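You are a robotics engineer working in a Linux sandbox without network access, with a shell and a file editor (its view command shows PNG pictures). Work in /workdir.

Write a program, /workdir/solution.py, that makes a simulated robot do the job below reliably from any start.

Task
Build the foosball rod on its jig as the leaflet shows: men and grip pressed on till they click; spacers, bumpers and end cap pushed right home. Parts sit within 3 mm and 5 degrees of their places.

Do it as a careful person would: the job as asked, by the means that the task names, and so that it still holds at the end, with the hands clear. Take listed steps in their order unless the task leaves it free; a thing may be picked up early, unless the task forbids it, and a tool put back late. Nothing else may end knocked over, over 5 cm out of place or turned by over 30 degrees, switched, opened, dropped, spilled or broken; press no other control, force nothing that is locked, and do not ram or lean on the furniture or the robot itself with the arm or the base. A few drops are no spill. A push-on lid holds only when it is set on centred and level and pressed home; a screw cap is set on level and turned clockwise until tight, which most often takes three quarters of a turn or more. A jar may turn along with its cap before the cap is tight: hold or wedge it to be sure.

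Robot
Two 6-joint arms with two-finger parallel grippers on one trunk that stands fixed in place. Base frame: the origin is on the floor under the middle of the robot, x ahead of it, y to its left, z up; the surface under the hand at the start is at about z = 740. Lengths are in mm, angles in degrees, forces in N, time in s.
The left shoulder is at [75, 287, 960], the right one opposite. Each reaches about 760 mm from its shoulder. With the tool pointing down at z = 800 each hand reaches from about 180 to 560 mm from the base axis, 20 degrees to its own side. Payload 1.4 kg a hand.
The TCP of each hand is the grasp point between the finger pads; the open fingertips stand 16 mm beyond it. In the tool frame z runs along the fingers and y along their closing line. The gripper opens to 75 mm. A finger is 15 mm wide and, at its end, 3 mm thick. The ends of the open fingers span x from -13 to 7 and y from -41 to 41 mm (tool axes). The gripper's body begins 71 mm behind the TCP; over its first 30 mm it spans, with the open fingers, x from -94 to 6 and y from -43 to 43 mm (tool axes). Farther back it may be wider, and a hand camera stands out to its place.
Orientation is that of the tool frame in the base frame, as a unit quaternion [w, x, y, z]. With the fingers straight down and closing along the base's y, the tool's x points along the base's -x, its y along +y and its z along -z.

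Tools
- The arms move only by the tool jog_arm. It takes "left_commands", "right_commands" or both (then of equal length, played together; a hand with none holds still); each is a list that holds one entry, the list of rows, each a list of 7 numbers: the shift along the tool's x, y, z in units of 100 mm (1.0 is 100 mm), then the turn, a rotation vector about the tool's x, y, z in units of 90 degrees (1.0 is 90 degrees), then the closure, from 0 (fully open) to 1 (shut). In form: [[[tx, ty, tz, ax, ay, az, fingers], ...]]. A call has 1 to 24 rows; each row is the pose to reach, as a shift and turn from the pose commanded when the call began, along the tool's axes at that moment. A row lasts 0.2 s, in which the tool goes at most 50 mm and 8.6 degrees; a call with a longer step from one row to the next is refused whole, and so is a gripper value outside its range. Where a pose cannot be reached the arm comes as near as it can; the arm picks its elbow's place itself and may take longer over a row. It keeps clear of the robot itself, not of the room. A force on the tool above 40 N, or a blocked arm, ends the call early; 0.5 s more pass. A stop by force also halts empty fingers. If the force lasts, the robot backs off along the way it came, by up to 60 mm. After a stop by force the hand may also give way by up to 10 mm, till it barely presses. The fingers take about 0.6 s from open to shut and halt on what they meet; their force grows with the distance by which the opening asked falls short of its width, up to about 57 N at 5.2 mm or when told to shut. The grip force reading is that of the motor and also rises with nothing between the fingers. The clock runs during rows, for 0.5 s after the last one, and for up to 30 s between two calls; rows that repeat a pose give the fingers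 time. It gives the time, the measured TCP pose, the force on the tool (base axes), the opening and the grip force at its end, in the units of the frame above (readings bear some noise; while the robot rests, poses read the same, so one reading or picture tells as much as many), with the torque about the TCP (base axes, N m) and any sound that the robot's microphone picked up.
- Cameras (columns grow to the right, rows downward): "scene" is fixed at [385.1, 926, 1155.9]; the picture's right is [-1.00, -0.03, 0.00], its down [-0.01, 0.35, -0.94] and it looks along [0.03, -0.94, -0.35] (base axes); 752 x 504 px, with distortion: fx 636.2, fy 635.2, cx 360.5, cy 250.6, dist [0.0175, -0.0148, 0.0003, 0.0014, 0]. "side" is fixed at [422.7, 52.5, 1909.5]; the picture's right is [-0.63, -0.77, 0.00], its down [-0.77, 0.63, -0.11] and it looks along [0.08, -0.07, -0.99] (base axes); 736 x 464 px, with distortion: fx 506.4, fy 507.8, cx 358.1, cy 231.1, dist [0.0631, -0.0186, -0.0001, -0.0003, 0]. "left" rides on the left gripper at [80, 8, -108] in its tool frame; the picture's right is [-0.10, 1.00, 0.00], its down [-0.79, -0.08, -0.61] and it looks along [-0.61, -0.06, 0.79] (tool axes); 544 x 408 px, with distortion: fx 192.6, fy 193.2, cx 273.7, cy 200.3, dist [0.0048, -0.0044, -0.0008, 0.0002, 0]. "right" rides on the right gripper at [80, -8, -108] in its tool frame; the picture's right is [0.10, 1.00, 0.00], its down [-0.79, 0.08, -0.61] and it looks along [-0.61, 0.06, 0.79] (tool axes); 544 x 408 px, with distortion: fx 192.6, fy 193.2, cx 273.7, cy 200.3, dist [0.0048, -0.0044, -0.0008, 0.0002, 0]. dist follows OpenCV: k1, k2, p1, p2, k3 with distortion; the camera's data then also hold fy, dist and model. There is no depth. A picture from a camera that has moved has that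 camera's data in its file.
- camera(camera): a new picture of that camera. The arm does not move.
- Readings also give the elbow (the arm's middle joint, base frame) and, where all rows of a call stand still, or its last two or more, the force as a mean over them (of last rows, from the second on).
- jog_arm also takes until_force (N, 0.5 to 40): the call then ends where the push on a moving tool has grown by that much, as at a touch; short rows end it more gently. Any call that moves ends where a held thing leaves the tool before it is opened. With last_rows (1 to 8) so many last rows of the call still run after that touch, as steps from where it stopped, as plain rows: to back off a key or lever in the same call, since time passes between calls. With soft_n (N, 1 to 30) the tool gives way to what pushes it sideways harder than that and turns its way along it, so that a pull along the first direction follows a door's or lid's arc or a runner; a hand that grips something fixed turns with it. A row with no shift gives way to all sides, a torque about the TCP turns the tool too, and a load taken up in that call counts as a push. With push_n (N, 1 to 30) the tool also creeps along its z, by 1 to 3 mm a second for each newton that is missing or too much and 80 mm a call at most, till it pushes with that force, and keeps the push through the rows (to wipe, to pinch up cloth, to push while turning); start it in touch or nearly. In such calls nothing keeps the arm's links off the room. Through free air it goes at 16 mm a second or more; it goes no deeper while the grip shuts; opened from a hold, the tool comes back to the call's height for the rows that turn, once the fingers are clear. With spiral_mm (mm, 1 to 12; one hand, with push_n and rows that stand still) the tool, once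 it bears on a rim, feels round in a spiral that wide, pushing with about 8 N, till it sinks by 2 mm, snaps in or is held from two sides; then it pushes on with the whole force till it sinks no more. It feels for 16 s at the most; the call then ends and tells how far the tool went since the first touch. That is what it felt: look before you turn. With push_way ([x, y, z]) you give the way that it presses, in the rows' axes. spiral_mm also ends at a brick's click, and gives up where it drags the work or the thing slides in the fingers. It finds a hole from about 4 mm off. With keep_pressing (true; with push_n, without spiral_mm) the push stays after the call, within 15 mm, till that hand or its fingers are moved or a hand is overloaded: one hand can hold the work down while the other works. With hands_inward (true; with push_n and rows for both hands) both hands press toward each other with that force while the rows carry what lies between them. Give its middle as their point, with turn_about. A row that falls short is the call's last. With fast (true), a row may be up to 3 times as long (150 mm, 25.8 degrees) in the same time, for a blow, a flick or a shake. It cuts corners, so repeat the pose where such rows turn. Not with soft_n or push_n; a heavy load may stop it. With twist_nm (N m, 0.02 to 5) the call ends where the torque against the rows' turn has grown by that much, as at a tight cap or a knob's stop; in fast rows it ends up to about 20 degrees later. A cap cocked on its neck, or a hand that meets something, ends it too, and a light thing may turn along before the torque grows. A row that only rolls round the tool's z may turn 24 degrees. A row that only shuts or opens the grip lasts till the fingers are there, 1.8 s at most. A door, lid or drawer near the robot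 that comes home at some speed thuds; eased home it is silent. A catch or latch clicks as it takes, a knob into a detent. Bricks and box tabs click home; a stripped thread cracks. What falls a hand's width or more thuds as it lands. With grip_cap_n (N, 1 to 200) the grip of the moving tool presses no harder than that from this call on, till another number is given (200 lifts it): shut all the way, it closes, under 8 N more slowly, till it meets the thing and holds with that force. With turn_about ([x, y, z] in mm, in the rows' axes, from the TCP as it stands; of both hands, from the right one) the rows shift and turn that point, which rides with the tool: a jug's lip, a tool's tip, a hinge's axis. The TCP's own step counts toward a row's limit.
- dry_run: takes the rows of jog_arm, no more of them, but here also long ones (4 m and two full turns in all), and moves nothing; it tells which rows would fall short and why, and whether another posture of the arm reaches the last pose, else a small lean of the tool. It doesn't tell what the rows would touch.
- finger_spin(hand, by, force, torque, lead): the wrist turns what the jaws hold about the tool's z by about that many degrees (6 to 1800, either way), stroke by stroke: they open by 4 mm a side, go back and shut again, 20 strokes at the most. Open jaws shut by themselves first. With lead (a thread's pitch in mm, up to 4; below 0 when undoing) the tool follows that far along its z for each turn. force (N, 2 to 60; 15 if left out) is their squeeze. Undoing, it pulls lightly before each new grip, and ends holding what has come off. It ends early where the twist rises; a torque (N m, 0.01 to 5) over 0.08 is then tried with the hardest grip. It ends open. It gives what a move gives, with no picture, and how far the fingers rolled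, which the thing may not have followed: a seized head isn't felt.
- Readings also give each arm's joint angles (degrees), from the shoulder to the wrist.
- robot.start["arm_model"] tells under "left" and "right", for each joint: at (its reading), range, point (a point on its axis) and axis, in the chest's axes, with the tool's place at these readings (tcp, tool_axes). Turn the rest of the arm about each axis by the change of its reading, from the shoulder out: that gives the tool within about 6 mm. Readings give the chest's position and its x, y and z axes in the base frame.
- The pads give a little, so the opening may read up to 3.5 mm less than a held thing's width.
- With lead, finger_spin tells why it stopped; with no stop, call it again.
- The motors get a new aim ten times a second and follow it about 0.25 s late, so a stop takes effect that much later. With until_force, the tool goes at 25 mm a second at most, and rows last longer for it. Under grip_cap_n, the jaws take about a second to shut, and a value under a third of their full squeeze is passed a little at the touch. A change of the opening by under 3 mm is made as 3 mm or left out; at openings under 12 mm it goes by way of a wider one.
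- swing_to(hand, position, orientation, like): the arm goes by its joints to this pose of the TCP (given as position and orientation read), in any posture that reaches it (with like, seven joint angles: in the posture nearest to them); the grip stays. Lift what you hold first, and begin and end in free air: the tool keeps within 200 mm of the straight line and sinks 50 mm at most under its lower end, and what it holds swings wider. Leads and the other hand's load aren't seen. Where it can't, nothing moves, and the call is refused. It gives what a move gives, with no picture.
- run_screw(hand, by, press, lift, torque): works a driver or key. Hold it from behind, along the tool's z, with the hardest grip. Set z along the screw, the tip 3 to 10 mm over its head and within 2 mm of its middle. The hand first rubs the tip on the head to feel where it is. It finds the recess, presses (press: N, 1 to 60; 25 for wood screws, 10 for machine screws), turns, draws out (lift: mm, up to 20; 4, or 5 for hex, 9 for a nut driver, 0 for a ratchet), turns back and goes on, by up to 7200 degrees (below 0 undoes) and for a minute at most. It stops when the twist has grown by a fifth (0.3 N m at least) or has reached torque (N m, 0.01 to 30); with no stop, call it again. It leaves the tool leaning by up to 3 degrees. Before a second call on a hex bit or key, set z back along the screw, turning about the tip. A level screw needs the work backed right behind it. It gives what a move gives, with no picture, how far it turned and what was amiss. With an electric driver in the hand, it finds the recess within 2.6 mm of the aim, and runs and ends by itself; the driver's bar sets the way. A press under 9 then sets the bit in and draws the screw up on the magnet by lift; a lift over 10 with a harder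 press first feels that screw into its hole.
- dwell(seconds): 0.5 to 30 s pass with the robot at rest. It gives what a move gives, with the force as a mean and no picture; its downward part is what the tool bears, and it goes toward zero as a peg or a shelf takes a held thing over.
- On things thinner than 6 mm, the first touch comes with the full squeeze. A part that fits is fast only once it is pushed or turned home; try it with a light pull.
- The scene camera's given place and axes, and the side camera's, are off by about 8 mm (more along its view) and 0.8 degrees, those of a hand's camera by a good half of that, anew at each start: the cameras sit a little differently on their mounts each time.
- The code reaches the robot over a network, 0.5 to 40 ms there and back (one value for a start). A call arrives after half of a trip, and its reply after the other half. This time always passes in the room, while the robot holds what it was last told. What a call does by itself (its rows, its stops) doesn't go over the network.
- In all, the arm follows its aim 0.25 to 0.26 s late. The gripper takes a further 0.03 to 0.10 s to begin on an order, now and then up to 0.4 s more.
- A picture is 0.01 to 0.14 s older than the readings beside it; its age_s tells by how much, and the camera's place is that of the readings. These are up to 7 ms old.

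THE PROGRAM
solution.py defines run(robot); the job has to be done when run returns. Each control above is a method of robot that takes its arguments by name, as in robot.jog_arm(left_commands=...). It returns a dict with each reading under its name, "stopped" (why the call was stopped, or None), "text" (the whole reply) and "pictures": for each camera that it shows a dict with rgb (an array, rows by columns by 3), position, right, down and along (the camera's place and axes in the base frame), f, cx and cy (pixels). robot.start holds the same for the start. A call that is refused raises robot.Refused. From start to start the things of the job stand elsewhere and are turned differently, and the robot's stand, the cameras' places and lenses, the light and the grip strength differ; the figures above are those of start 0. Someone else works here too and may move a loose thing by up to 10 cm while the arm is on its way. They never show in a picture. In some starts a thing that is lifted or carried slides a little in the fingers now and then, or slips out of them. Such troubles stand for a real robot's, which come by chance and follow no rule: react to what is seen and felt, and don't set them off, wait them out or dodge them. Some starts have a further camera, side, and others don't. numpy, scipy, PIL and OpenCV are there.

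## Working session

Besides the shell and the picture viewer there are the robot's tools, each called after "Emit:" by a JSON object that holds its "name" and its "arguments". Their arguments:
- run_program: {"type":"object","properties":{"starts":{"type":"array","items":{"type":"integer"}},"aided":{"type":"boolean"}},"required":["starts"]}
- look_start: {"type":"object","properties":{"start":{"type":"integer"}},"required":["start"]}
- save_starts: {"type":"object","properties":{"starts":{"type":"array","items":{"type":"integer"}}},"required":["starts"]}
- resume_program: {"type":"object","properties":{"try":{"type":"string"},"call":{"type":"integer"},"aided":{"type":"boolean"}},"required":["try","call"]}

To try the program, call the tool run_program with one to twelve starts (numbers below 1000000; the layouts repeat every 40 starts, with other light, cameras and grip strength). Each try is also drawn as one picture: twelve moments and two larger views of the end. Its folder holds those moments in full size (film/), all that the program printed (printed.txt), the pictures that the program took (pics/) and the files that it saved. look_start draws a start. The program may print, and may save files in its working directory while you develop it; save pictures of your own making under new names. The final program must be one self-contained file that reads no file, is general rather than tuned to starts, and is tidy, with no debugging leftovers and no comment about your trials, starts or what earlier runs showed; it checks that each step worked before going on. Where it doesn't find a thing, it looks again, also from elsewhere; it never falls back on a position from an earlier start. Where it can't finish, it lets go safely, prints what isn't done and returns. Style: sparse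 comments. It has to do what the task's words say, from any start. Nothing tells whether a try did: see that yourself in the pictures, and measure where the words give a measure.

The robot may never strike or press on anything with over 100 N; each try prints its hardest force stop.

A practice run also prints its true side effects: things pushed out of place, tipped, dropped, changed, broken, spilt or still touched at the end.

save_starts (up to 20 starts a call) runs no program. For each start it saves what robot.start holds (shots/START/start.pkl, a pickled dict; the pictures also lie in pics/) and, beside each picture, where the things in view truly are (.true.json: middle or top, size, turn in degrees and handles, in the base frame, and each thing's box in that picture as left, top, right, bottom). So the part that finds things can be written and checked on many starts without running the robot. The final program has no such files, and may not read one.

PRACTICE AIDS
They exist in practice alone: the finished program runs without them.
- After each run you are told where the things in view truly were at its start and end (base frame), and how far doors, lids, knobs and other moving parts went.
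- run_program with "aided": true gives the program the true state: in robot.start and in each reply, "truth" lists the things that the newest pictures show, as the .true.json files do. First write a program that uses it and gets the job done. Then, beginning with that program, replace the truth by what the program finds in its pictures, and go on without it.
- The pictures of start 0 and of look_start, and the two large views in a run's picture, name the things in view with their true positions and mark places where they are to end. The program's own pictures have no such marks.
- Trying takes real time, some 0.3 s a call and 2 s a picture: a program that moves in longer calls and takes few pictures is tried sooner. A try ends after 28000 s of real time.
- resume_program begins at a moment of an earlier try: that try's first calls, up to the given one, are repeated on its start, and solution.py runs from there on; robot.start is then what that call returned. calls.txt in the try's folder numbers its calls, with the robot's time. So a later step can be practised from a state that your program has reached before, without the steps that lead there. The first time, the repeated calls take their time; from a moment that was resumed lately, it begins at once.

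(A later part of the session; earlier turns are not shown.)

View /workdir/v/b.png

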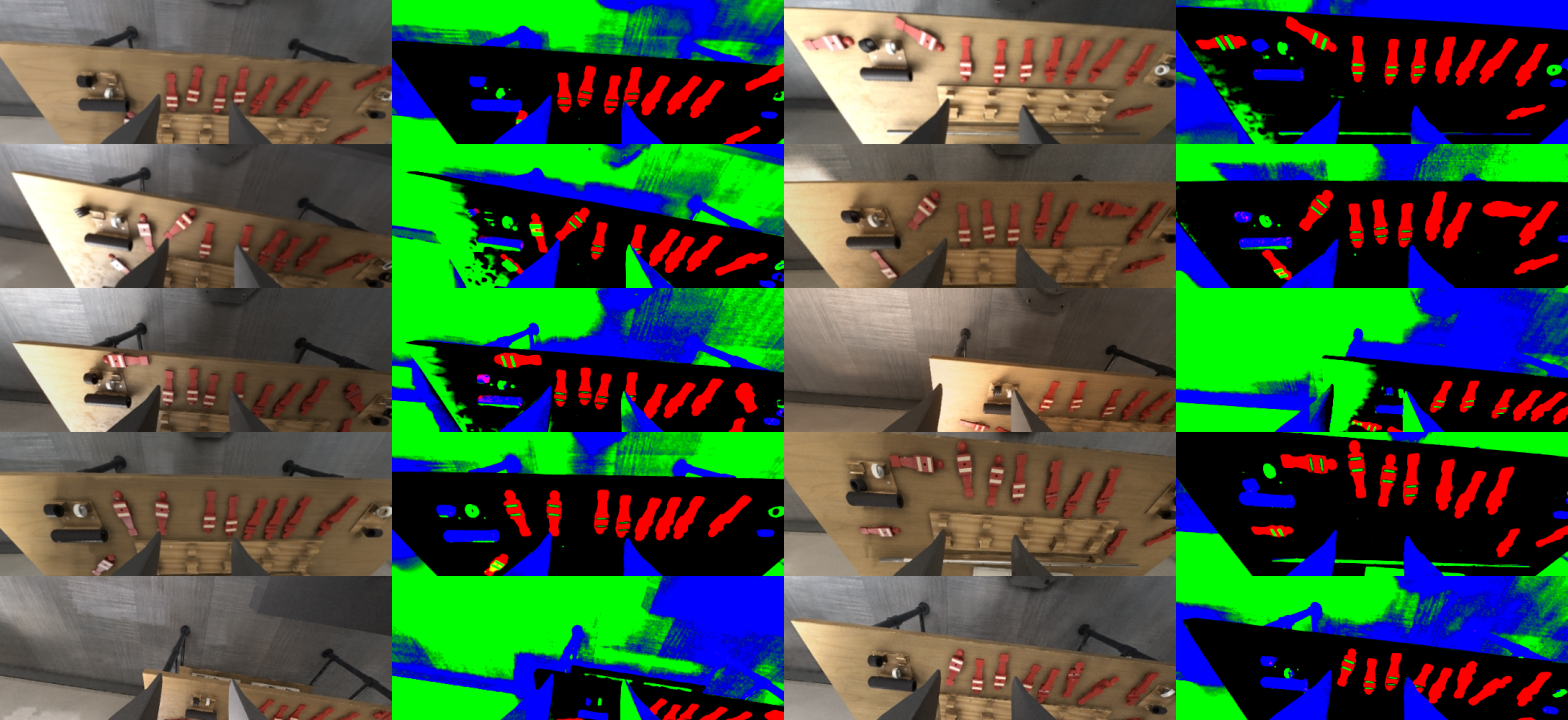

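View /workdir/v/a.png

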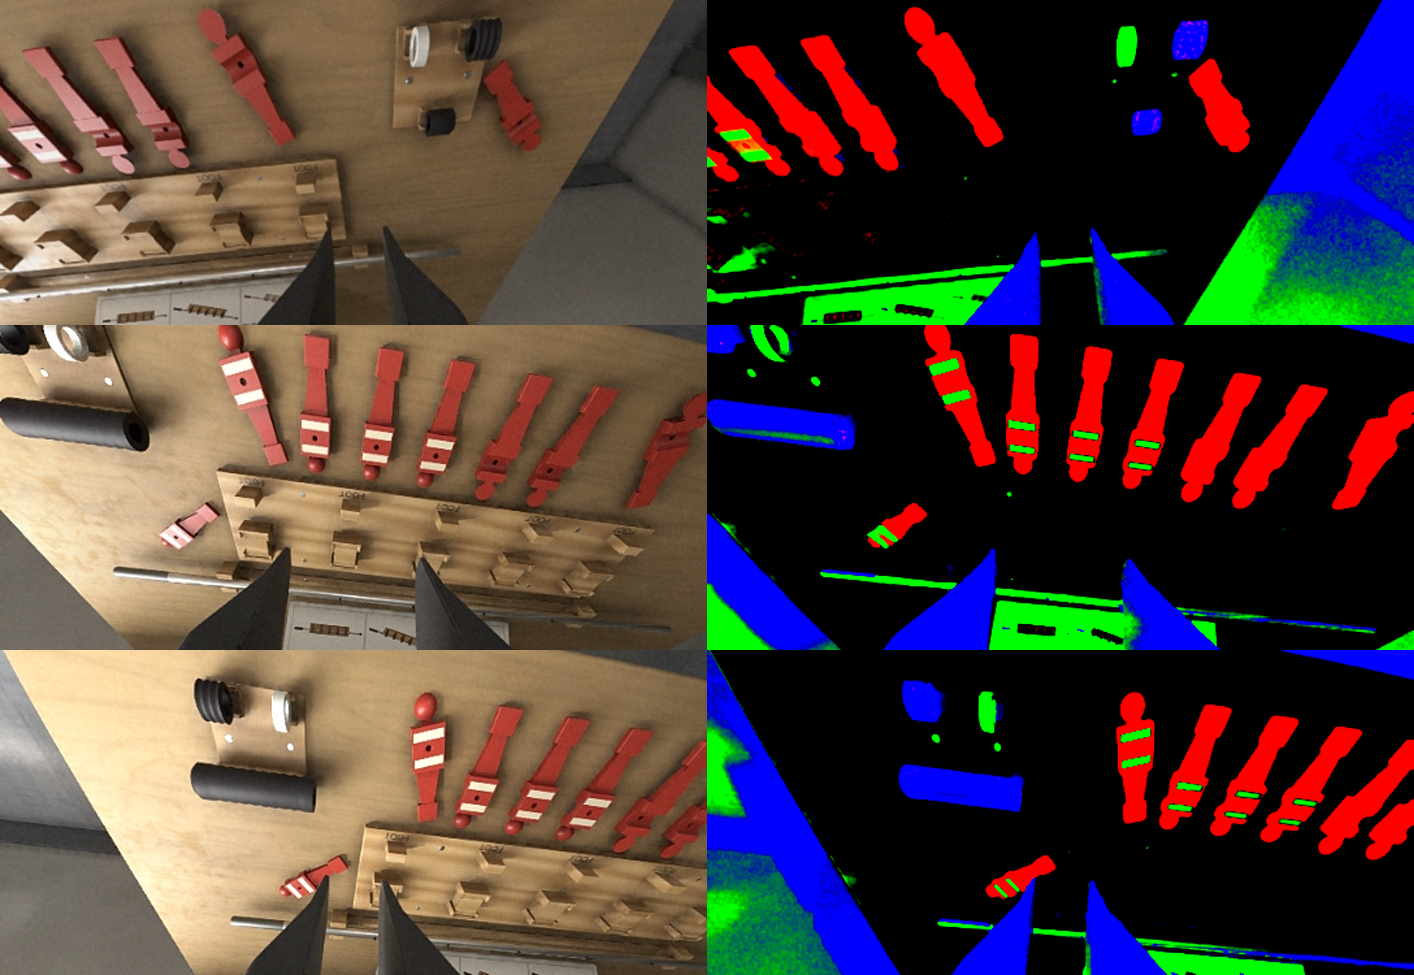

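```bash
cd /workdir; ls; ls src dev runs; wc -l src/*.py; cat build.py; cat src/a_base.py
```

```text
build.py
crop.py
dev
mont.py
pics
runs
shots
solution.py
src
start0
v
dev:
a_base.py
b_vision.py
ba.py
ba1.pkl
c_kin.py
dbg.py
env.py
env2.py
ex1.py
ex2.py
ex3.py
ex4.py
geo.py
kin.py
rect.py
t1.py
t2.py
t3.py
t4.py
t5.py
t6.py
t7.py
u1.py
u2.py
u3.py
u4.py
u5.py
u6.py
u7.py
u8.py
z_dev.py

runs:
003_start28
004_start28
005_start28
006_start24
007_start24
007_start27
008_start13
008_start24

src:
a_base.py
b_vision.py
c_shapes.py
d_arm.py
e_plan.py
f_find.py
g_job.py
  152 src/a_base.py
  273 src/b_vision.py
   91 src/c_shapes.py
  178 src/d_arm.py
  129 src/e_plan.py
  197 src/f_find.py
  217 src/g_job.py
 1237 total
import sys,glob,re
src=''.join(open(f).read() for f in sorted(glob.glob('/workdir/src/[a-y]_*.py')))
if sys.argv[1:]==['final']:
    src=''.join(l for l in src.splitlines(True) if not l.rstrip().endswith('#D'))
else:
    src+=open('/workdir/dev/z_dev.py').read()
    for f in sys.argv[1:]: src+='\n'+open(f).read()
compile(src,'solution.py','exec')
open('/workdir/solution.py','w').write(src); print(len(src.splitlines()),'lines')
"""Builds the foosball rod on its jig with two soft arms, guided by edge fits of known shapes."""
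import itertools

import cv2
import numpy as np
from scipy import ndimage
from scipy.optimize import linear_sum_assignment
from scipy.spatial import ConvexHull
from scipy.spatial.transform import Rotation

EX, EY, EZ = np.eye(3)
ORIGIN = np.zeros(3)
SIDE = {"left": 1, "right": -1}
norm = np.linalg.norm


class Trouble(Exception):
    """A step did not go as it should."""


# ---------------------------------------------------------------- poses (mm, degrees; also in stacks)

def turn(vector):
    vector = np.radians(np.asarray(vector, float))
    return Rotation.from_rotvec(vector.reshape(-1, 3)).as_matrix().reshape(vector.shape + (3,))


def rotvec(R):
    return np.degrees(Rotation.from_matrix(R[..., :3, :3].reshape(-1, 3, 3)).as_rotvec()).reshape(R.shape[:-2] + (3,))


def pose(p=ORIGIN, R=np.eye(3)):
    p = np.asarray(p, float)
    M = np.zeros(np.broadcast_shapes(p.shape[:-1], R.shape[:-2]) + (4, 4))
    M[..., :3, :3], M[..., :3, 3], M[..., 3, 3] = R[..., :3, :3], p, 1
    return M


def spin(axis, angle):
    return pose(R=turn(np.multiply.outer(angle, axis)))


def rx(angle):
    return spin(EX, angle)


def ry(angle):
    return spin(EY, angle)


def rz(angle):
    return spin(EZ, angle)


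def place(M):
    return M[..., :3, 3]


def inv(M):
    R = np.swapaxes(M[..., :3, :3], -1, -2)
    return pose(-(R @ M[..., :3, 3:])[..., 0], R)


def carry(M, points):
    points = np.asarray(points, float)
    return points @ np.swapaxes(M[..., :3, :3], -1, -2) + (place(M) if points.ndim == 1 else place(M)[..., None, :])


def shifted(M, d):
    return pose(place(M) + d, M)


def twist(x, centre):
    """The motion that shifts by x[:3] and turns by x[3:] about centre."""
    R = turn(x[..., 3:6])
    return pose(centre + x[..., :3] - R @ centre, R)


def gap(A, B):
    """Shift and turn, in world axes, that take pose B to pose A."""
    return np.concatenate([place(A) - place(B), rotvec(A @ inv(B))], -1)


def nudged(M, x):
    x = np.asarray(x, float)
    return pose(place(M) + x[..., :3], turn(x[..., 3:]) @ M[..., :3, :3])


def unit(v):
    return v / np.maximum(norm(v, axis=-1, keepdims=True), 1e-9)


def angle(x, y):
    return np.degrees(np.arctan2(y, x))


def wrap(a):
    return (a + 180) % 360 - 180


def cos(a):
    return np.cos(np.radians(a))


def sin(a):
    return np.sin(np.radians(a))


def spread(shift, tilt, axes=np.eye(3)):
    """Covariance of a twist from its standard deviations along the given axes."""
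    A = np.kron(np.eye(2), axes[:3, :3])
    return A @ np.diag(np.r_[np.broadcast_to(shift, 3), np.broadcast_to(tilt, 3)] ** 2) @ A.T


def grid(*axes):
    return np.array(list(itertools.product(*axes)), float)


DOWN = ry(180)

# ---------------------------------------------------------------- arm kinematics

LIMITS = np.array([[-140, 140], [-80, 112], [20, 170], [-86, 86], [6, 174], [-116, 116]])


def links(q, s):
    """Frames of the six joints and of the tool, in the base frame; s is 1 for the left arm, -1 for the right."""
    q = np.moveaxis(q, -1, 0)
    steps = (pose([60, 300 * s, 960], rz(-s * q[0])), pose([20, 0, 0], ry(q[1])), pose([0, 0, 264], ry(q[2] - 90)),
             pose([245, 0, 60], ry(q[3])), pose([74, 0, 0], rz(s * (q[4] - 90))), pose([35.3, 0, 0], rx(-s * q[5])),
             pose([131, 0, -44], ry(90)))
    return list(itertools.accumulate(steps, np.matmul))


def joint_axes(frames, s):
    return np.stack([F[..., :3, :3] @ a for F, a in zip(frames, (-s * EZ, EY, EY, EY, s * EZ, -s * EX))], -2)


def joints(M, s):
    """Joint angles, elbow up, for a tool pose, and the mm of reach to spare."""
    wx, wy, wz = np.moveaxis(carry(M, [-44, 0, -166.3]) - [60, 300 * s, 960], -1, 0)
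    yaw = angle(wx, wy)
    R = rz(-yaw) @ M
    pitch, swing = angle(R[..., 0, 2], -R[..., 2, 2]), np.degrees(np.arcsin(np.clip(R[..., 1, 2], -1, 1)))
    x, z = np.hypot(wx, wy) - 20 - 74 * cos(pitch), wz + 74 * sin(pitch)
    d, fore = np.hypot(x, z), np.hypot(245, 60)
    bend = np.degrees(np.arccos(np.clip((d * d - 264 ** 2 - fore ** 2) / (2 * 264 * fore), -1, 1)))
    shoulder = angle(z, x) - angle(264 + fore * cos(bend), fore * sin(bend))
    elbow = bend + angle(245, 60)
    R = rz(-swing) @ ry(-pitch) @ R
    return np.stack([-s * yaw, shoulder, elbow, wrap(pitch - shoulder - elbow + 90), 90 + s * swing,
                     -s * angle(R[..., 1, 1], R[..., 2, 1])], -1), 264 + fore - d
```

```bash
cd /workdir; cat src/b_vision.py src/c_shapes.py
```

```text
# ---------------------------------------------------------------- shapes and their edges

TABLE, WOOD, RED, WHITE, BLACK, STEEL, FINGER = range(7)


def box(x0, x1, y0, y1, z0, z1):
    return grid((x0, x1), (y0, y1), (z0, z1))


def circle(r, z, n=24):
    a = np.arange(n) * 360 / n
    return np.c_[r * cos(a), r * sin(a), np.full(n, float(z))]


def cylinder(r, z0, z1, n=24):
    return np.r_[circle(r, z0, n), circle(r, z1, n)]


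class Shape:
    """Convex parts as (corners, material) and flat marks as (corners, normal, material)."""

    def __init__(self, parts, marks=(), step=1.5):
        corners, edges, self.planes = [], [], []
        count = 0
        for points, _ in parts:
            hull = ConvexHull(points)
            n = hull.equations[:, :3]
            self.planes.append(hull.equations[np.unique(np.round(hull.equations, 3) + 0.0, axis=0, return_index=True)[1]])
            for i, (simplex, others) in enumerate(zip(hull.simplices, hull.neighbors)):
                for k, j in enumerate(others):
                    if j > i and n[i] @ n[j] < 0.9995:
                        edges.append((*(np.delete(simplex, k) + count), *n[i], *n[j], -1))
            corners.append(points)
            count += len(points)
        for points, normal, material in marks:
            edges += [(count + i, count + (i + 1) % len(points), *normal, *normal, material) for i in range(len(points))]
            corners.append(points)
            count += len(points)
        self.parts, self.material = zip(*parts)
        self.corners = np.vstack(corners)
        self.middles = np.array([(p.min(0) + p.max(0)) / 2 for p in self.parts])
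        self.radii = np.array([norm(p - c, axis=1).max() for p, c in zip(self.parts, self.middles)])
        self.hull = self.corners[ConvexHull(self.corners).vertices]
        edges = np.array(edges)
        a, b = self.corners[edges[:, :2].T.astype(int)]
        pieces = np.ceil(norm(b - a, axis=1) / step).astype(int)
        which = np.repeat(np.arange(len(edges)), pieces)
        share = np.concatenate([(np.arange(k) + 0.5) / k for k in pieces])[:, None]
        self.points, self.tangents = a[which] + share * (b - a)[which], unit(b - a)[which]
        self.lengths = (norm(b - a, axis=1) / pieces)[which]
        self.n1, self.n2, self.mark = edges[which, 2:5], edges[which, 5:8], edges[which, 8].astype(int)
        self.smooth = ((self.n1 * self.n2).sum(1) > 0.86) & (self.mark < 0)
        self.lot = np.arange(len(which)) * 0.618034 % 1


def cast(bodies, eye, rays):
    """Distance, material and normal of the first hit of each unit ray on (shape, pose) bodies."""
    best, material, normal = np.full(len(rays), np.inf), np.zeros(len(rays), int), np.tile(EZ, (len(rays), 1))
    for shape, M in bodies:
        start, local = (eye - place(M)) @ M[:3, :3], rays @ M[:3, :3]
        to = shape.middles - start
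        near = (to ** 2).sum(1) - np.maximum(local @ to.T, 0) ** 2 < shape.radii ** 2
        for k in np.flatnonzero(near.any(0)):
            i, planes = np.flatnonzero(near[:, k]), shape.planes[k]
            slope = local[i] @ planes[:, :3].T + 1e-12
            t = -(planes[:, :3] @ start + planes[:, 3]) / slope
            entries = np.where(slope < 0, t, -np.inf)
            entry = entries.max(1)
            hit = (entry > 0) & (entry < np.where(slope > 0, t, np.inf).min(1)) & (entry < best[i])
            i = i[hit]
            best[i], material[i], normal[i] = entry[hit], shape.material[k], planes[entries[hit].argmax(1), :3] @ M[:3, :3].T
    return best, material, normal


class View:
    """A picture with its lens, the camera's pose, the bodies in its way and the channels in which edges are sought."""

    def __init__(self, picture):
        self.rgb = picture["rgb"]
        self.f = np.array([picture["f"], picture.get("fy", picture["f"])])
        self.c = np.array([picture["cx"], picture["cy"]])
        self.dist = np.asarray(picture.get("dist", np.zeros(5)), float)
        u, _, v = np.linalg.svd(np.array([picture["right"], picture["down"], picture["along"]]).T)
        self.pose = pose(picture["position"], u @ v)
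        self.size = np.array(self.rgb.shape[1::-1])
        self.hand = []
        r, g, b = np.moveaxis(cv2.GaussianBlur(self.rgb.astype(np.float32), (0, 0), 0.6), 2, 0)
        self.light = (r + g + b) / 3
        level = np.percentile(self.light, 70)
        self.bright = np.log(self.light + 0.6 * level)
        self.red = (r - 1.6 * g + 0.6 * b) / (r + 0.15 * level)
        self.warm = (r - b) / (self.light + 0.4 * level)
        self.blue = np.log(b + 0.6 * level)

    @property
    def eye(self):
        return place(self.pose)

    def project(self, points):
        p = (points - self.eye) @ self.pose[:3, :3]
        z = np.maximum(p[..., 2], 1e-3)
        x, y = np.clip(p[..., 0] / z, -2.5, 2.5), np.clip(p[..., 1] / z, -2.5, 2.5)
        k1, k2, p1, p2, k3 = self.dist
        s = np.minimum(x * x + y * y, 1.1 * ((self.size / self.f / 2) ** 2).sum())
        radial = 1 + s * (k1 + s * (k2 + s * k3))
        return np.stack([x * radial + 2 * p1 * x * y + p2 * (s + 2 * x * x),
                         y * radial + 2 * p2 * x * y + p1 * (s + 2 * y * y)], -1) * self.f + self.c

    def rays(self, pixels):
        K = np.array([[self.f[0], 0, self.c[0]], [0, self.f[1], self.c[1]], [0, 0, 1]])
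        xy = cv2.undistortPoints(np.asarray(pixels, float).reshape(-1, 1, 2), K, self.dist)[:, 0]
        return unit(np.c_[xy, np.ones(len(xy))]) @ self.pose[:3, :3].T

    def on_plane(self, pixels, z):
        d = self.rays(pixels)
        return self.eye + d * ((z - self.eye[2]) / np.minimum(d[:, 2], -1e-3))[:, None]

    def inside(self, pixels, margin=2):
        return ((pixels > margin) & (pixels < self.size - 1 - margin)).all(-1)

    def sample(self, channel, pixels):
        count = pixels.size // 2
        rows = np.resize(pixels.astype(np.float32), (count // 1024 + 1, 1024, 2))
        values = cv2.remap(channel, rows, None, cv2.INTER_LINEAR, borderMode=cv2.BORDER_REPLICATE)
        return values.ravel()[:count].reshape(pixels.shape[:-1])

    def outline(self, bodies):
        """The pixels that the bodies cover."""
        mask = np.zeros(self.rgb.shape[:2], np.uint8)
        for shape, M in bodies:
            for part in shape.parts:
                points = carry(M, part)
                if ((points - self.eye) @ self.pose[:3, 2]).min() > 1:
                    cv2.fillConvexPoly(mask, cv2.convexHull(np.round(self.project(points) * 8).astype(np.int32)), 1, shift=3)
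        return mask


class Edges:
    """The visible edge points of some bodies, with the material on either side of each."""

    def __init__(self, view, bodies, others=(), spacing=2.5, most=900):
        eye, found = view.eye, []
        for shape, M in bodies:
            to_eye = carry(inv(M), eye) - shape.points
            a, b = (shape.n1 * to_eye).sum(1) > 0, (shape.n2 * to_eye).sum(1) > 0
            i = np.flatnonzero(np.where(shape.smooth, a != b, a | b))
            p = carry(M, shape.points[i])
            uv = view.project(p)
            along = view.project(p + 0.2 * shape.tangents[i] @ M[:3, :3].T) - uv
            size = norm(along, axis=1) * 5 * shape.lengths[i]
            keep = view.inside(uv) & ((p - eye) @ view.pose[:3, 2] > 15)
            found.append(np.c_[p, uv, unit(along), shape.lot[i] / (size + 1e-9), shape.mark[i]][keep])
        found = np.vstack(found)
        found = found[found[:, 7] < 1 / spacing]
        found = found[np.argsort(found[:, 7])[:most * 4]]
        everything = [*bodies, *others, *view.hand]
        depth = norm(found[:, :3] - eye, axis=1)
        found = found[cast(everything, eye, unit(found[:, :3] - eye))[0] > depth - 0.35][:int(most * 1.5)]
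        uv, across, mark = found[:, 3:5], found[:, [6, 5]] * [1, -1], found[:, 8].astype(int)
        sides, keep = np.zeros((len(found), 2), int), np.zeros(len(found), bool)
        if len(found):
            (t0, m0, n0), (t1, m1, n1) = (cast(everything, eye, view.rays(uv + s * across)) for s in (-0.8, 0.8))
            jump = np.abs(np.minimum(t0, 1e4) - np.minimum(t1, 1e4)) > 0.06 * norm(found[:, :3] - eye, axis=1)
            # Marks run anticlockwise round their normal, which tells the side they lie on.
            sides = np.c_[m0, np.where(mark >= 0, mark, m1)]
            keep = (m0 != m1) | ((n0 * n1).sum(1) < 0.85) | jump | (mark >= 0)
            keep &= ~np.isin(sides, (BLACK, FINGER)).all(1)
        keep &= np.cumsum(keep) <= most
        self.view, self.points, self.uv, self.across, self.sides = view, found[keep, :3], uv[keep], across[keep], sides[keep]

    def slopes(self, centre):
        """Pixels that each point moves across its edge per unit of twist about centre."""
        view = self.view
        p = carry(inv(view.pose), self.points)
        n = self.across * view.f
        g = np.c_[n, -(n * p[:, :2]).sum(1) / p[:, 2]] / p[:, 2:] @ view.pose[:3, :3].T
        return np.c_[g, np.radians(np.cross(self.points - centre, g))]

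    def strengths(self, offsets):
        """How much like its edge the picture is at each of the half-pixel offsets across it."""
        view = self.view
        t = np.r_[offsets[0] - 0.5, offsets, offsets[-1] + 0.5]
        pixels = self.uv[:, None] + t[:, None] * self.across[:, None]
        along = self.across[:, None, ::-1] * [1, -1]

        def rise(channel, rows):
            v = sum(view.sample(channel, pixels[rows] + k * along[rows]) for k in (-1, 0, 1)) / 3
            return v[:, 2:] - v[:, :-2]

        out = np.zeros((len(pixels), len(offsets)), np.float32)
        open_rows = np.ones(len(pixels), bool)
        for materials, channel, sign, scale in (((BLACK, FINGER), view.bright, -1, 0.07), ((WHITE,), view.blue, 1, 0.1),
                                                ((RED,), view.red, 1, 0.05), ((STEEL,), view.warm, -1, 0.06)):
            side = np.isin(self.sides, materials).astype(int) @ [-1, 1]
            rows = open_rows & (side != 0)
            if rows.any():
                out[rows] = np.maximum(rise(channel, rows) * sign * side[rows, None], 0) / scale
            open_rows &= ~rows
        if open_rows.any():
            out[open_rows] = np.abs(rise(view.bright, open_rows)) / 0.035
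        return out * view.inside(pixels[:, 1:-1], 0)


def peaks(edges, reach=4):
    """Offsets and weights of the edge-like peaks across each point, of no weight where there is none."""
    t = np.arange(-reach - 0.5, reach + 1, 0.5)
    s = np.vstack([e.strengths(t) for e in edges])
    a, b, c = s[:, :-2], s[:, 1:-1], s[:, 2:]
    top = (b > a) & (b >= c) & (b > 0.2)
    return t[1:-1] + 0.25 * (a - c) / np.minimum(a - 2 * b + c, -1e-6) * top, top * b ** 2 / (1 + b ** 1.5)


def search(edges, J, cov, rng):
    """The twist within the prior that lays most edge points on edges, by narrowing random trials."""
    some = rng.permutation(len(J))[:400]
    root = np.linalg.cholesky(cov + 1e-8 * np.eye(6))
    J = (J[some] @ root).astype(np.float32)
    wide = np.percentile(norm(J, axis=1), 80)
    if wide < 0.7:
        return np.zeros(6)
    reach = min(np.ceil(3 * wide) + 2, 70)
    t = np.arange(-reach, reach + 0.5, 0.5)
    s = np.vstack([e.strengths(t) for e in edges])[some] ** 2
    s = s / (1 + s)
    s = s - ndimage.uniform_filter1d(s, 31, axis=1, mode="nearest") * 0.7
    rows = np.arange(len(s)) * len(t)
    trials, scale = rng.standard_normal((4000, 6)) * 1.2, 1.0
    for _ in range(9):
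        scale *= 0.6
        blur = max(1.0, wide * scale * 0.6)
        smooth = ndimage.gaussian_filter1d(s, blur, axis=1, mode="constant").ravel() * blur ** 0.5
        at = np.clip((trials.astype(np.float32) @ J.T - t[0]) * 2 + 0.5, 0, len(t) - 1).astype(np.int32)
        best = trials[np.argsort(0.4 * (trials ** 2).sum(1) - smooth[at + rows].sum(1))[:40]]
        if wide * scale < 0.3:
            break
        a, b, c = best[rng.integers(40, size=(3, 1200))]
        trials = np.r_[best, a + (b - c) * 0.5 + rng.standard_normal((1200, 6)) * scale * 0.3]
    return root @ best[0]


class Fit:
    """Moves bodies as one, within a prior on their twist about centre, till their edges match the views."""

    def __init__(self, views, bodies, centre, cov, others=(), riders=(), most=900, seek=True):
        rng = np.random.default_rng(0)
        prior = np.linalg.inv(cov + 1e-8 * np.eye(6))
        x, info, left = np.zeros(6), prior, cov
        for stage in range(0 if seek else 2, 4):
            M = twist(x, centre)
            edges = [Edges(view, [(s, M @ P) for s, P in bodies], [*others, *((s, M @ P) for s, P in riders)], most=most)
                     for view in views]
            J = np.vstack([e.slopes(centre + x[:3]) for e in edges])
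            self.count, self.score = len(J), 0.0
            if self.count < 12:
                break
            if stage < 2:
                x = x + search(edges, J, left, rng)
                left = np.linalg.inv(prior + J.T @ J / len(J) / 2.5 ** 2)
                continue
            offsets, weights = peaks(edges)
            d = np.zeros(6)
            for sigma in (1.5, 1.2, 0.9, 0.7) if stage == 2 else (0.8, 0.6, 0.6):
                w = weights * np.exp(-0.5 * ((offsets - (J @ d)[:, None]) / sigma) ** 2)
                aim, w = (w * offsets).sum(1) / (w.sum(1) + 1e-9), w.sum(1) / (w.sum(1) + 0.35)
                # Neighbouring points err together, so many of them count for few.
                k = w / (0.8 ** 2 + 0.002 * len(w))
                info = prior + J.T @ (J * k[:, None])
                d = np.linalg.solve(info, J.T @ (k * aim) - prior @ x)
            x, self.score = x + d, w.mean()
        self.x, self.move, self.cov = x, twist(x, centre), np.linalg.inv(info)
        self.surprise = float(np.sqrt(x @ prior @ x))


# ---------------------------------------------------------------- the things, in the jig's frame
# Its origin is on the table under the middle nest; x points to the men's heads and y along the rod.

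NESTS = np.arange(-240.0, 241, 120)
AXIS = 47.1
ROD_END = 465.0
ROD_REST = pose([84, 0, 30])
CRADLES = {"spacer": (-185, 365, 28.6), "bumper": (-185, 420, 29), "cap": (-121, 395, 28.2), "grip": (-121, 395, 30.6)}


def jig_shape():
    parts = [box(-85.1, 49.1, -279.8, 279.8, 0, 11.1), box(74.3, 93.7, -288, 288, 0, 4)]
    screws = [(x, y, 11.4) for x in (-70.4, 34.4) for y in (-180, 180)]
    for y in NESTS:
        nest = [box(-21.2, 19.1, -14.9, 14.9, 11, 33.1), box(-72, -60.3, -10.9, 10.9, 11, 40.2),
                box(-24.1, -21.2, -19, 19, 11, 36.5), box(19.1, 21.9, -19, 19, 11, 36.5)]
        nest += [box(*x, s * 16.2, s * 19, 11, 36.5) for x in ((-21.2, -12.7), (12.1, 19.1)) for s in (-1, 1)]
        parts += [p + [0, y, 0] for p in nest]
    for s in (-1, 1):
        parts.append(box(-197.3, -110.6, s * 350.3, s * 439.8, 0, 3.3))
        screws += [(-155.4, s * y, 3.6) for y in (365, 425)]
        for t in (-1, 1):
            parts += [box(84 + t * 7.7, 84 + t * 19.4, s * 288, s * 312, 0, 30.4),
                      box(-185 + t * 8, -185 + t * 10.5, s * 356.5, s * 373.5, 3.3, 17.6),
                      box(-185 + t * 8, -185 + t * 10.5, s * 406.3, s * 433.7, 3.3, 17.6),
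                      box(-121 + t * 7, -121 + t * 9.5, 379, 411, 3.3, 17.6) if s > 0 else
                      box(-121 + t * 7.5, -121 + t * 10, -438.5, -351, 3.3, 16.3)]
    return Shape([(p, WOOD) for p in parts], [(circle(3.3, 0, 12) + at, EZ, STEEL) for at in screws])


def rod_shape():
    parts = [(carry(rx(-90), cylinder(7.95, y, y + 155)), STEEL) for y in np.arange(-ROD_END, ROD_END, 155)]
    pin = np.r_[cylinder(2, -10.5, 10.5, 12), cylinder(0.8, -12.5, 12.5, 12)]
    return Shape(parts + [(pin + [0, y, 0], BLACK) for y in NESTS])


def shell_shape(striped):
    """Half a man, lying as it is fitted, with its origin where the rod's axis will pass."""
    arc = [(8.27 * cos(a), -8.27 * sin(a)) for a in (0, 30, 60, 90)]
    sections = []
    for s, end in ((-1, -20.05), (1, 18.2)):
        sections.append([(end, 0), (s * 8.27, 0), (s * 8.27, -14), (end, -14)])
        sections += [[(s * x0, z0), (s * x1, z1), (s * x1, -14), (s * x0, -14)] for (x0, z0), (x1, z1) in zip(arc, arc[1:])]
    parts = [np.array([(x, y, z) for x, z in section for y in (-15.07, 15.07)]) for section in sections]
    head = np.vstack([circle(cos(e), -sin(e), 20) for e in (0, 22, 45, 67)] + [-EZ])
    parts += [np.r_[grid([-20.05], (-11.8, 11.8), (-8.8, 0)), grid([-55.6], (-7.4, 7.4), (-5.5, 0))],
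              box(-75.8, -55.6, -10.8, 10.8, -6.3, 0), box(18.2, 24, -5.1, 5.1, -4.6, 0), head * [10.7, 10.7, 8.5] + [29.9, 0, 0]]
    marks = [(circle(2.5, -8, 12), EZ, BLACK), (circle(2.5, -14, 12)[::-1], -EZ, BLACK)]
    if striped:
        marks += [(grid(x, (-13.9, 13.9), [-14])[[0, 1, 3, 2]], -EZ, WHITE) for x in ((-15.2, -7.6), (6.75, 14.4))]
    M = rx(180 * striped)
    return Shape([(carry(M, p), RED) for p in parts], [(carry(M, p), carry(M, n), m) for p, n, m in marks])


def tube_shape(radius, half, material, bore=0):
    """A ring or sleeve about its z axis."""
    if bore:
        outer, inner = (cylinder(r, -half, half).reshape(2, 24, 3) for r in (radius, bore))
        parts = [np.r_[outer[:, np.arange(k, k + 3) % 24].reshape(-1, 3), inner[:, [k, (k + 2) % 24]].reshape(-1, 3)]
                 for k in range(0, 24, 2)]
    else:
        parts = [cylinder(radius, -half, half, 32)]
    shape = Shape([(p, material) for p in parts])
    shape.radius, shape.half, shape.bore = radius, half, bore
    return shape


JIG, ROD = jig_shape(), rod_shape()
SHAPES = {"plain": shell_shape(False), "striped": shell_shape(True), "spacer": tube_shape(13.5, 5, WHITE, 8.5),
          "bumper": tube_shape(13.4, 10, BLACK, 8.3), "cap": tube_shape(12.3, 13, BLACK), "grip": tube_shape(16.1, 57, BLACK)}

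# Sections of a finger in the tool's frame: z, x of its back edge, thickness.
SECTIONS = np.array([[16, -6.2, 1.7], [-13, -27.2, 7], [-48, -48, 21.6]])


def finger_shape(s):
    cuts = [np.array([(7, 0.2, z), (x, 0.2, z), (7, t, z), (x, t if z > 0 else t / 2, z)]) * [1, s, 1] for z, x, t in SECTIONS]
    return Shape([(np.r_[a, b], FINGER) for a, b in zip(cuts, cuts[1:])])


FINGERS = {s: finger_shape(s) for s in (-1, 1)}
SLIDER = Shape([(box(-70, 7, -14, 14, -75, -48), FINGER)])
PALM = Shape([(box(-94, 7, -43, 43, -101, -65), FINGER)])


def hand_bodies(M, width):
    """The two fingers, then the rest of the gripper."""
    return ([(FINGERS[s], M @ pose([0, s * width / 2, 0])) for s in (-1, 1)]
            + [(SLIDER, M @ pose([0, s * (width / 2 + 13.5), 0])) for s in (-1, 1)] + [(PALM, M)])
```

```bash
cd /workdir; cat src/d_arm.py
```

```text
# ---------------------------------------------------------------- one arm

# Base shift and tilt, joint offsets, joint sag, tool error, and the error that is left at this posture.
ARM_ERRORS = np.r_[25, 25, 15, 0.7, 0.7, 1.5, 1, 1, 1, 3, 3, 3, 0, 0.2, 0.3, 0.6, 0.3, 0.3,
                   1.2, 1.2, 1.2, 0.5, 0.5, 0.5, 0.9, 0.9, 0.9, 0.15, 0.15, 0.15]
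STIFFNESS = np.array([80, 80, 80, 10, 10, 10])  # N m a radian


def between(A, B, count):
    """Poses on the straight way from A to B, without A."""
    return nudged(A, np.outer(np.arange(1, count + 1) / count, gap(B, A)))


class Arm:
    """Moves a hand in the jig's frame, through a model of its readings' errors that pictures keep up to date."""

    def __init__(self, robot, name):
        self.robot, self.name, self.s = robot, name, SIDE[name]
        self.base, self.errors, self.cov = np.eye(4), np.zeros(30), np.diag(ARM_ERRORS ** 2)
        self.read(robot.start)
        self.aim, self.seen_at = self.reading, self.q
        self.opening, self.load, self.held, self.in_hand = self.width, 0.0, None, None
        self.stay()
        self.told_mount = inv(self.reading) @ View(robot.start["pictures"][name]).pose
        self.mount, self.mount_cov = self.told_mount, spread(4, 0.45)

    def read(self, reply):
        w, *xyz = reply[self.name + "_orientation"]
        self.reading = pose(reply[self.name + "_position"], Rotation.from_quat([*xyz, w]).as_matrix())
        self.width = reply[self.name + "_gripper_width"]
        self.force = self.base[:3, :3] @ reply.get(self.name + "_mean force", reply[self.name + "_ft_force"])

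    @property
    def q(self):
        return joints(self.reading, self.s)[0]

    @property
    def tool(self):
        return self.model(self.q, self.errors)

    def sag(self, q):
        """The lever of the hand's weight about each joint."""
        frames = links(q, self.s)
        levers = carry(frames[-1], [-40, 0, -90])[..., None, :] - np.stack([place(F) for F in frames[:6]], -2)
        return (np.cross(EZ, levers) * joint_axes(frames, self.s)).sum(-1) / 150

    def ends(self, x):
        return self.base @ twist(x[..., :6], np.array([60, 300 * self.s, 960])), twist(x[..., 18:24], ORIGIN)

    def model(self, q, x):
        base, tip = self.ends(x)
        return nudged(base @ links(q + x[..., 6:12] + x[..., 12:18] * self.sag(q), self.s)[-1] @ tip, x[..., 24:])

    def solve(self, M):
        """The joint readings at which the tool is truly at M, and the reach to spare."""
        base, tip = self.ends(self.errors)
        q, spare = joints(inv(base) @ nudged(M, -self.errors[24:]) @ inv(tip), self.s)
        q = q - self.errors[6:12]
        return q - self.errors[12:18] * self.sag(q), spare

    def strain(self, M):
        """A cost that grows near the arm's limits and is infinite beyond them."""
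        q, spare = self.solve(M)
        room = np.minimum(q - LIMITS[:, 0], LIMITS[:, 1] - q).min(-1)
        return np.where((room > 0) & (spare > 4), 4 / (spare + 1e-3) + 1 / (room + 1), np.inf)

    # -------- sight

    def view(self):
        view = View(self.robot.camera(camera=self.name)["pictures"][self.name])
        self.reading = view.pose @ inv(self.told_mount)
        return view

    def find_fingers(self, view, width):
        view.pose, bodies = self.mount, hand_bodies(np.eye(4), width)
        fit = Fit([view], bodies[:2], ORIGIN, self.mount_cov, bodies[2:])
        if fit.score > 0.35:
            self.mount, self.mount_cov = inv(fit.move) @ self.mount, fit.cov + spread(0.3, 0.05)

    def pose_view(self, view, q, width):
        tool = self.model(q, self.errors)
        view.pose, view.hand = tool @ self.mount, hand_bodies(tool, width)
        return tool

    def locate(self, view, q, width, landmarks, others):
        """Corrects the model by how the landmarks lie in a picture taken at the joint readings q."""
        keep = np.r_[np.ones(24), np.full(6, 0.9 * np.exp(-norm(q - self.seen_at) / 25))]
        self.errors, self.seen_at = self.errors * keep, q
        self.cov = self.cov * np.outer(keep, keep) + np.diag(ARM_ERRORS ** 2 * (1 - keep ** 2))
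        tool = self.pose_view(view, q, width)
        H = gap(tool, self.model(q, self.errors + np.eye(30) * 0.01)).T / 0.01
        S = H @ self.cov @ H.T
        fit = Fit([view], landmarks, place(tool), S * 1.5, riders=others)
        if fit.score > 0.3:
            gain = self.cov @ H.T @ np.linalg.inv(S)
            for _ in range(3):
                self.errors = self.errors + gain @ gap(self.model(q, self.errors), inv(fit.move) @ tool)
            self.cov = self.cov - gain @ (S - fit.cov / 1.5) @ gain.T
            self.pose_view(view, q, width)
        return fit

    # -------- motion

    def give(self, q, force):
        """How far beyond q the soft joints have to be sent for the tool to press with that force."""
        frames = links(q, self.s)
        levers = place(frames[-1])[..., None, :] - np.stack([place(F) for F in frames[:6]], -2)
        force = np.asarray(force, float) @ self.base[:3, :3]
        return np.degrees((np.cross(levers, force[..., None, :]) * joint_axes(frames, self.s)).sum(-1) / 1000 / STIFFNESS)

    def orders(self, poses, force=ORIGIN):
        """The joint angles to ask for."""
        q = np.clip(self.solve(np.array(poses))[0], *(LIMITS + [-1, 1]).T)
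        return q + self.give(q, force + EZ * self.load) + self.trim

    def way(self, M, step=12):
        """Poses on the straight way from where the hand was last sent to M."""
        d = gap(M, self.goal)
        return [*between(self.goal, M, int(max(norm(d[:3]) / step, norm(d[3:]) / 6)) + 1), M]

    def follow(self, poses, force=ORIGIN, wobble=0, **options):
        self.goal = poses[-1]
        return play({self: self.orders(poses, force) + wobble}, **options)

    def slide(self, M, step=12, **options):
        return self.follow(self.way(M, step), **options)

    def grip(self, opening, **options):
        self.opening = opening
        return play({self: [joints(self.aim, self.s)[0]]}, **options)

    def stay(self):
        """Takes the place where the hand is as the one where it should be."""
        self.goal, self.trim = self.tool, np.zeros(6)


def play(tracks, **options):
    """Plays joint angles, as many for each arm, as rows. Returns the last reply."""
    arms = list(tracks)
    rows, last = [], np.array([arm.aim for arm in arms])
    for aims in np.stack([links(np.array(tracks[arm]), arm.s)[-1] for arm in arms], 1):
        step = gap(aims, last)
        count = int(max(norm(step[:, :3], axis=1).max() / 47, norm(step[:, 3:], axis=1).max() / 8.3)) + 1
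        rows += [nudged(last, step * (k + 1) / count) for k in range(count)]
        last = aims
    for i in range(0, len(rows), 24):
        commands = {}
        for k, arm in enumerate(arms):
            steps = inv(arm.aim) @ np.array(rows[i:i + 24])[:, k]
            closure = np.full(len(steps), np.clip(1 - arm.opening / 75, 0, 1))
            commands[arm.name + "_commands"] = [np.c_[place(steps) / 100, rotvec(steps) / 90, closure].tolist()]
        reply = arms[0].robot.jog_arm(**commands, **options)
        for arm, aim in zip(arms, rows[i:i + 24][-1]):
            arm.read(reply)
            arm.aim = aim
            if reply["stopped"]:
                arm.aim = arm.reading
                arm.stay()
        if reply["stopped"]:
            print("  STOP", reply["stopped"][:150])  #D
            break
    return reply


def settle(goals, within, tries=5):
    """Edges the hands on against their friction till they are within so many mm of their goals along each axis."""
    for k in range(tries + 1):
        misses = np.array([gap(M, arm.tool) for arm, M in goals.items()])
        if k == tries or (norm(misses[:, :3] / within, axis=1).max() < 1 and norm(misses[:, 3:], axis=1).max() < 1):
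            print("    settle", k, misses.round(1).tolist())  #D
            return
        for arm, M in goals.items():
            q, there = arm.q, arm.solve(M)[0]
            arm.trim += 0.7 * (there - q) - (there - arm.solve(arm.goal)[0]) * 0.5
            arm.goal = M
        play({arm: arm.orders([M]) for arm, M in goals.items()})
```

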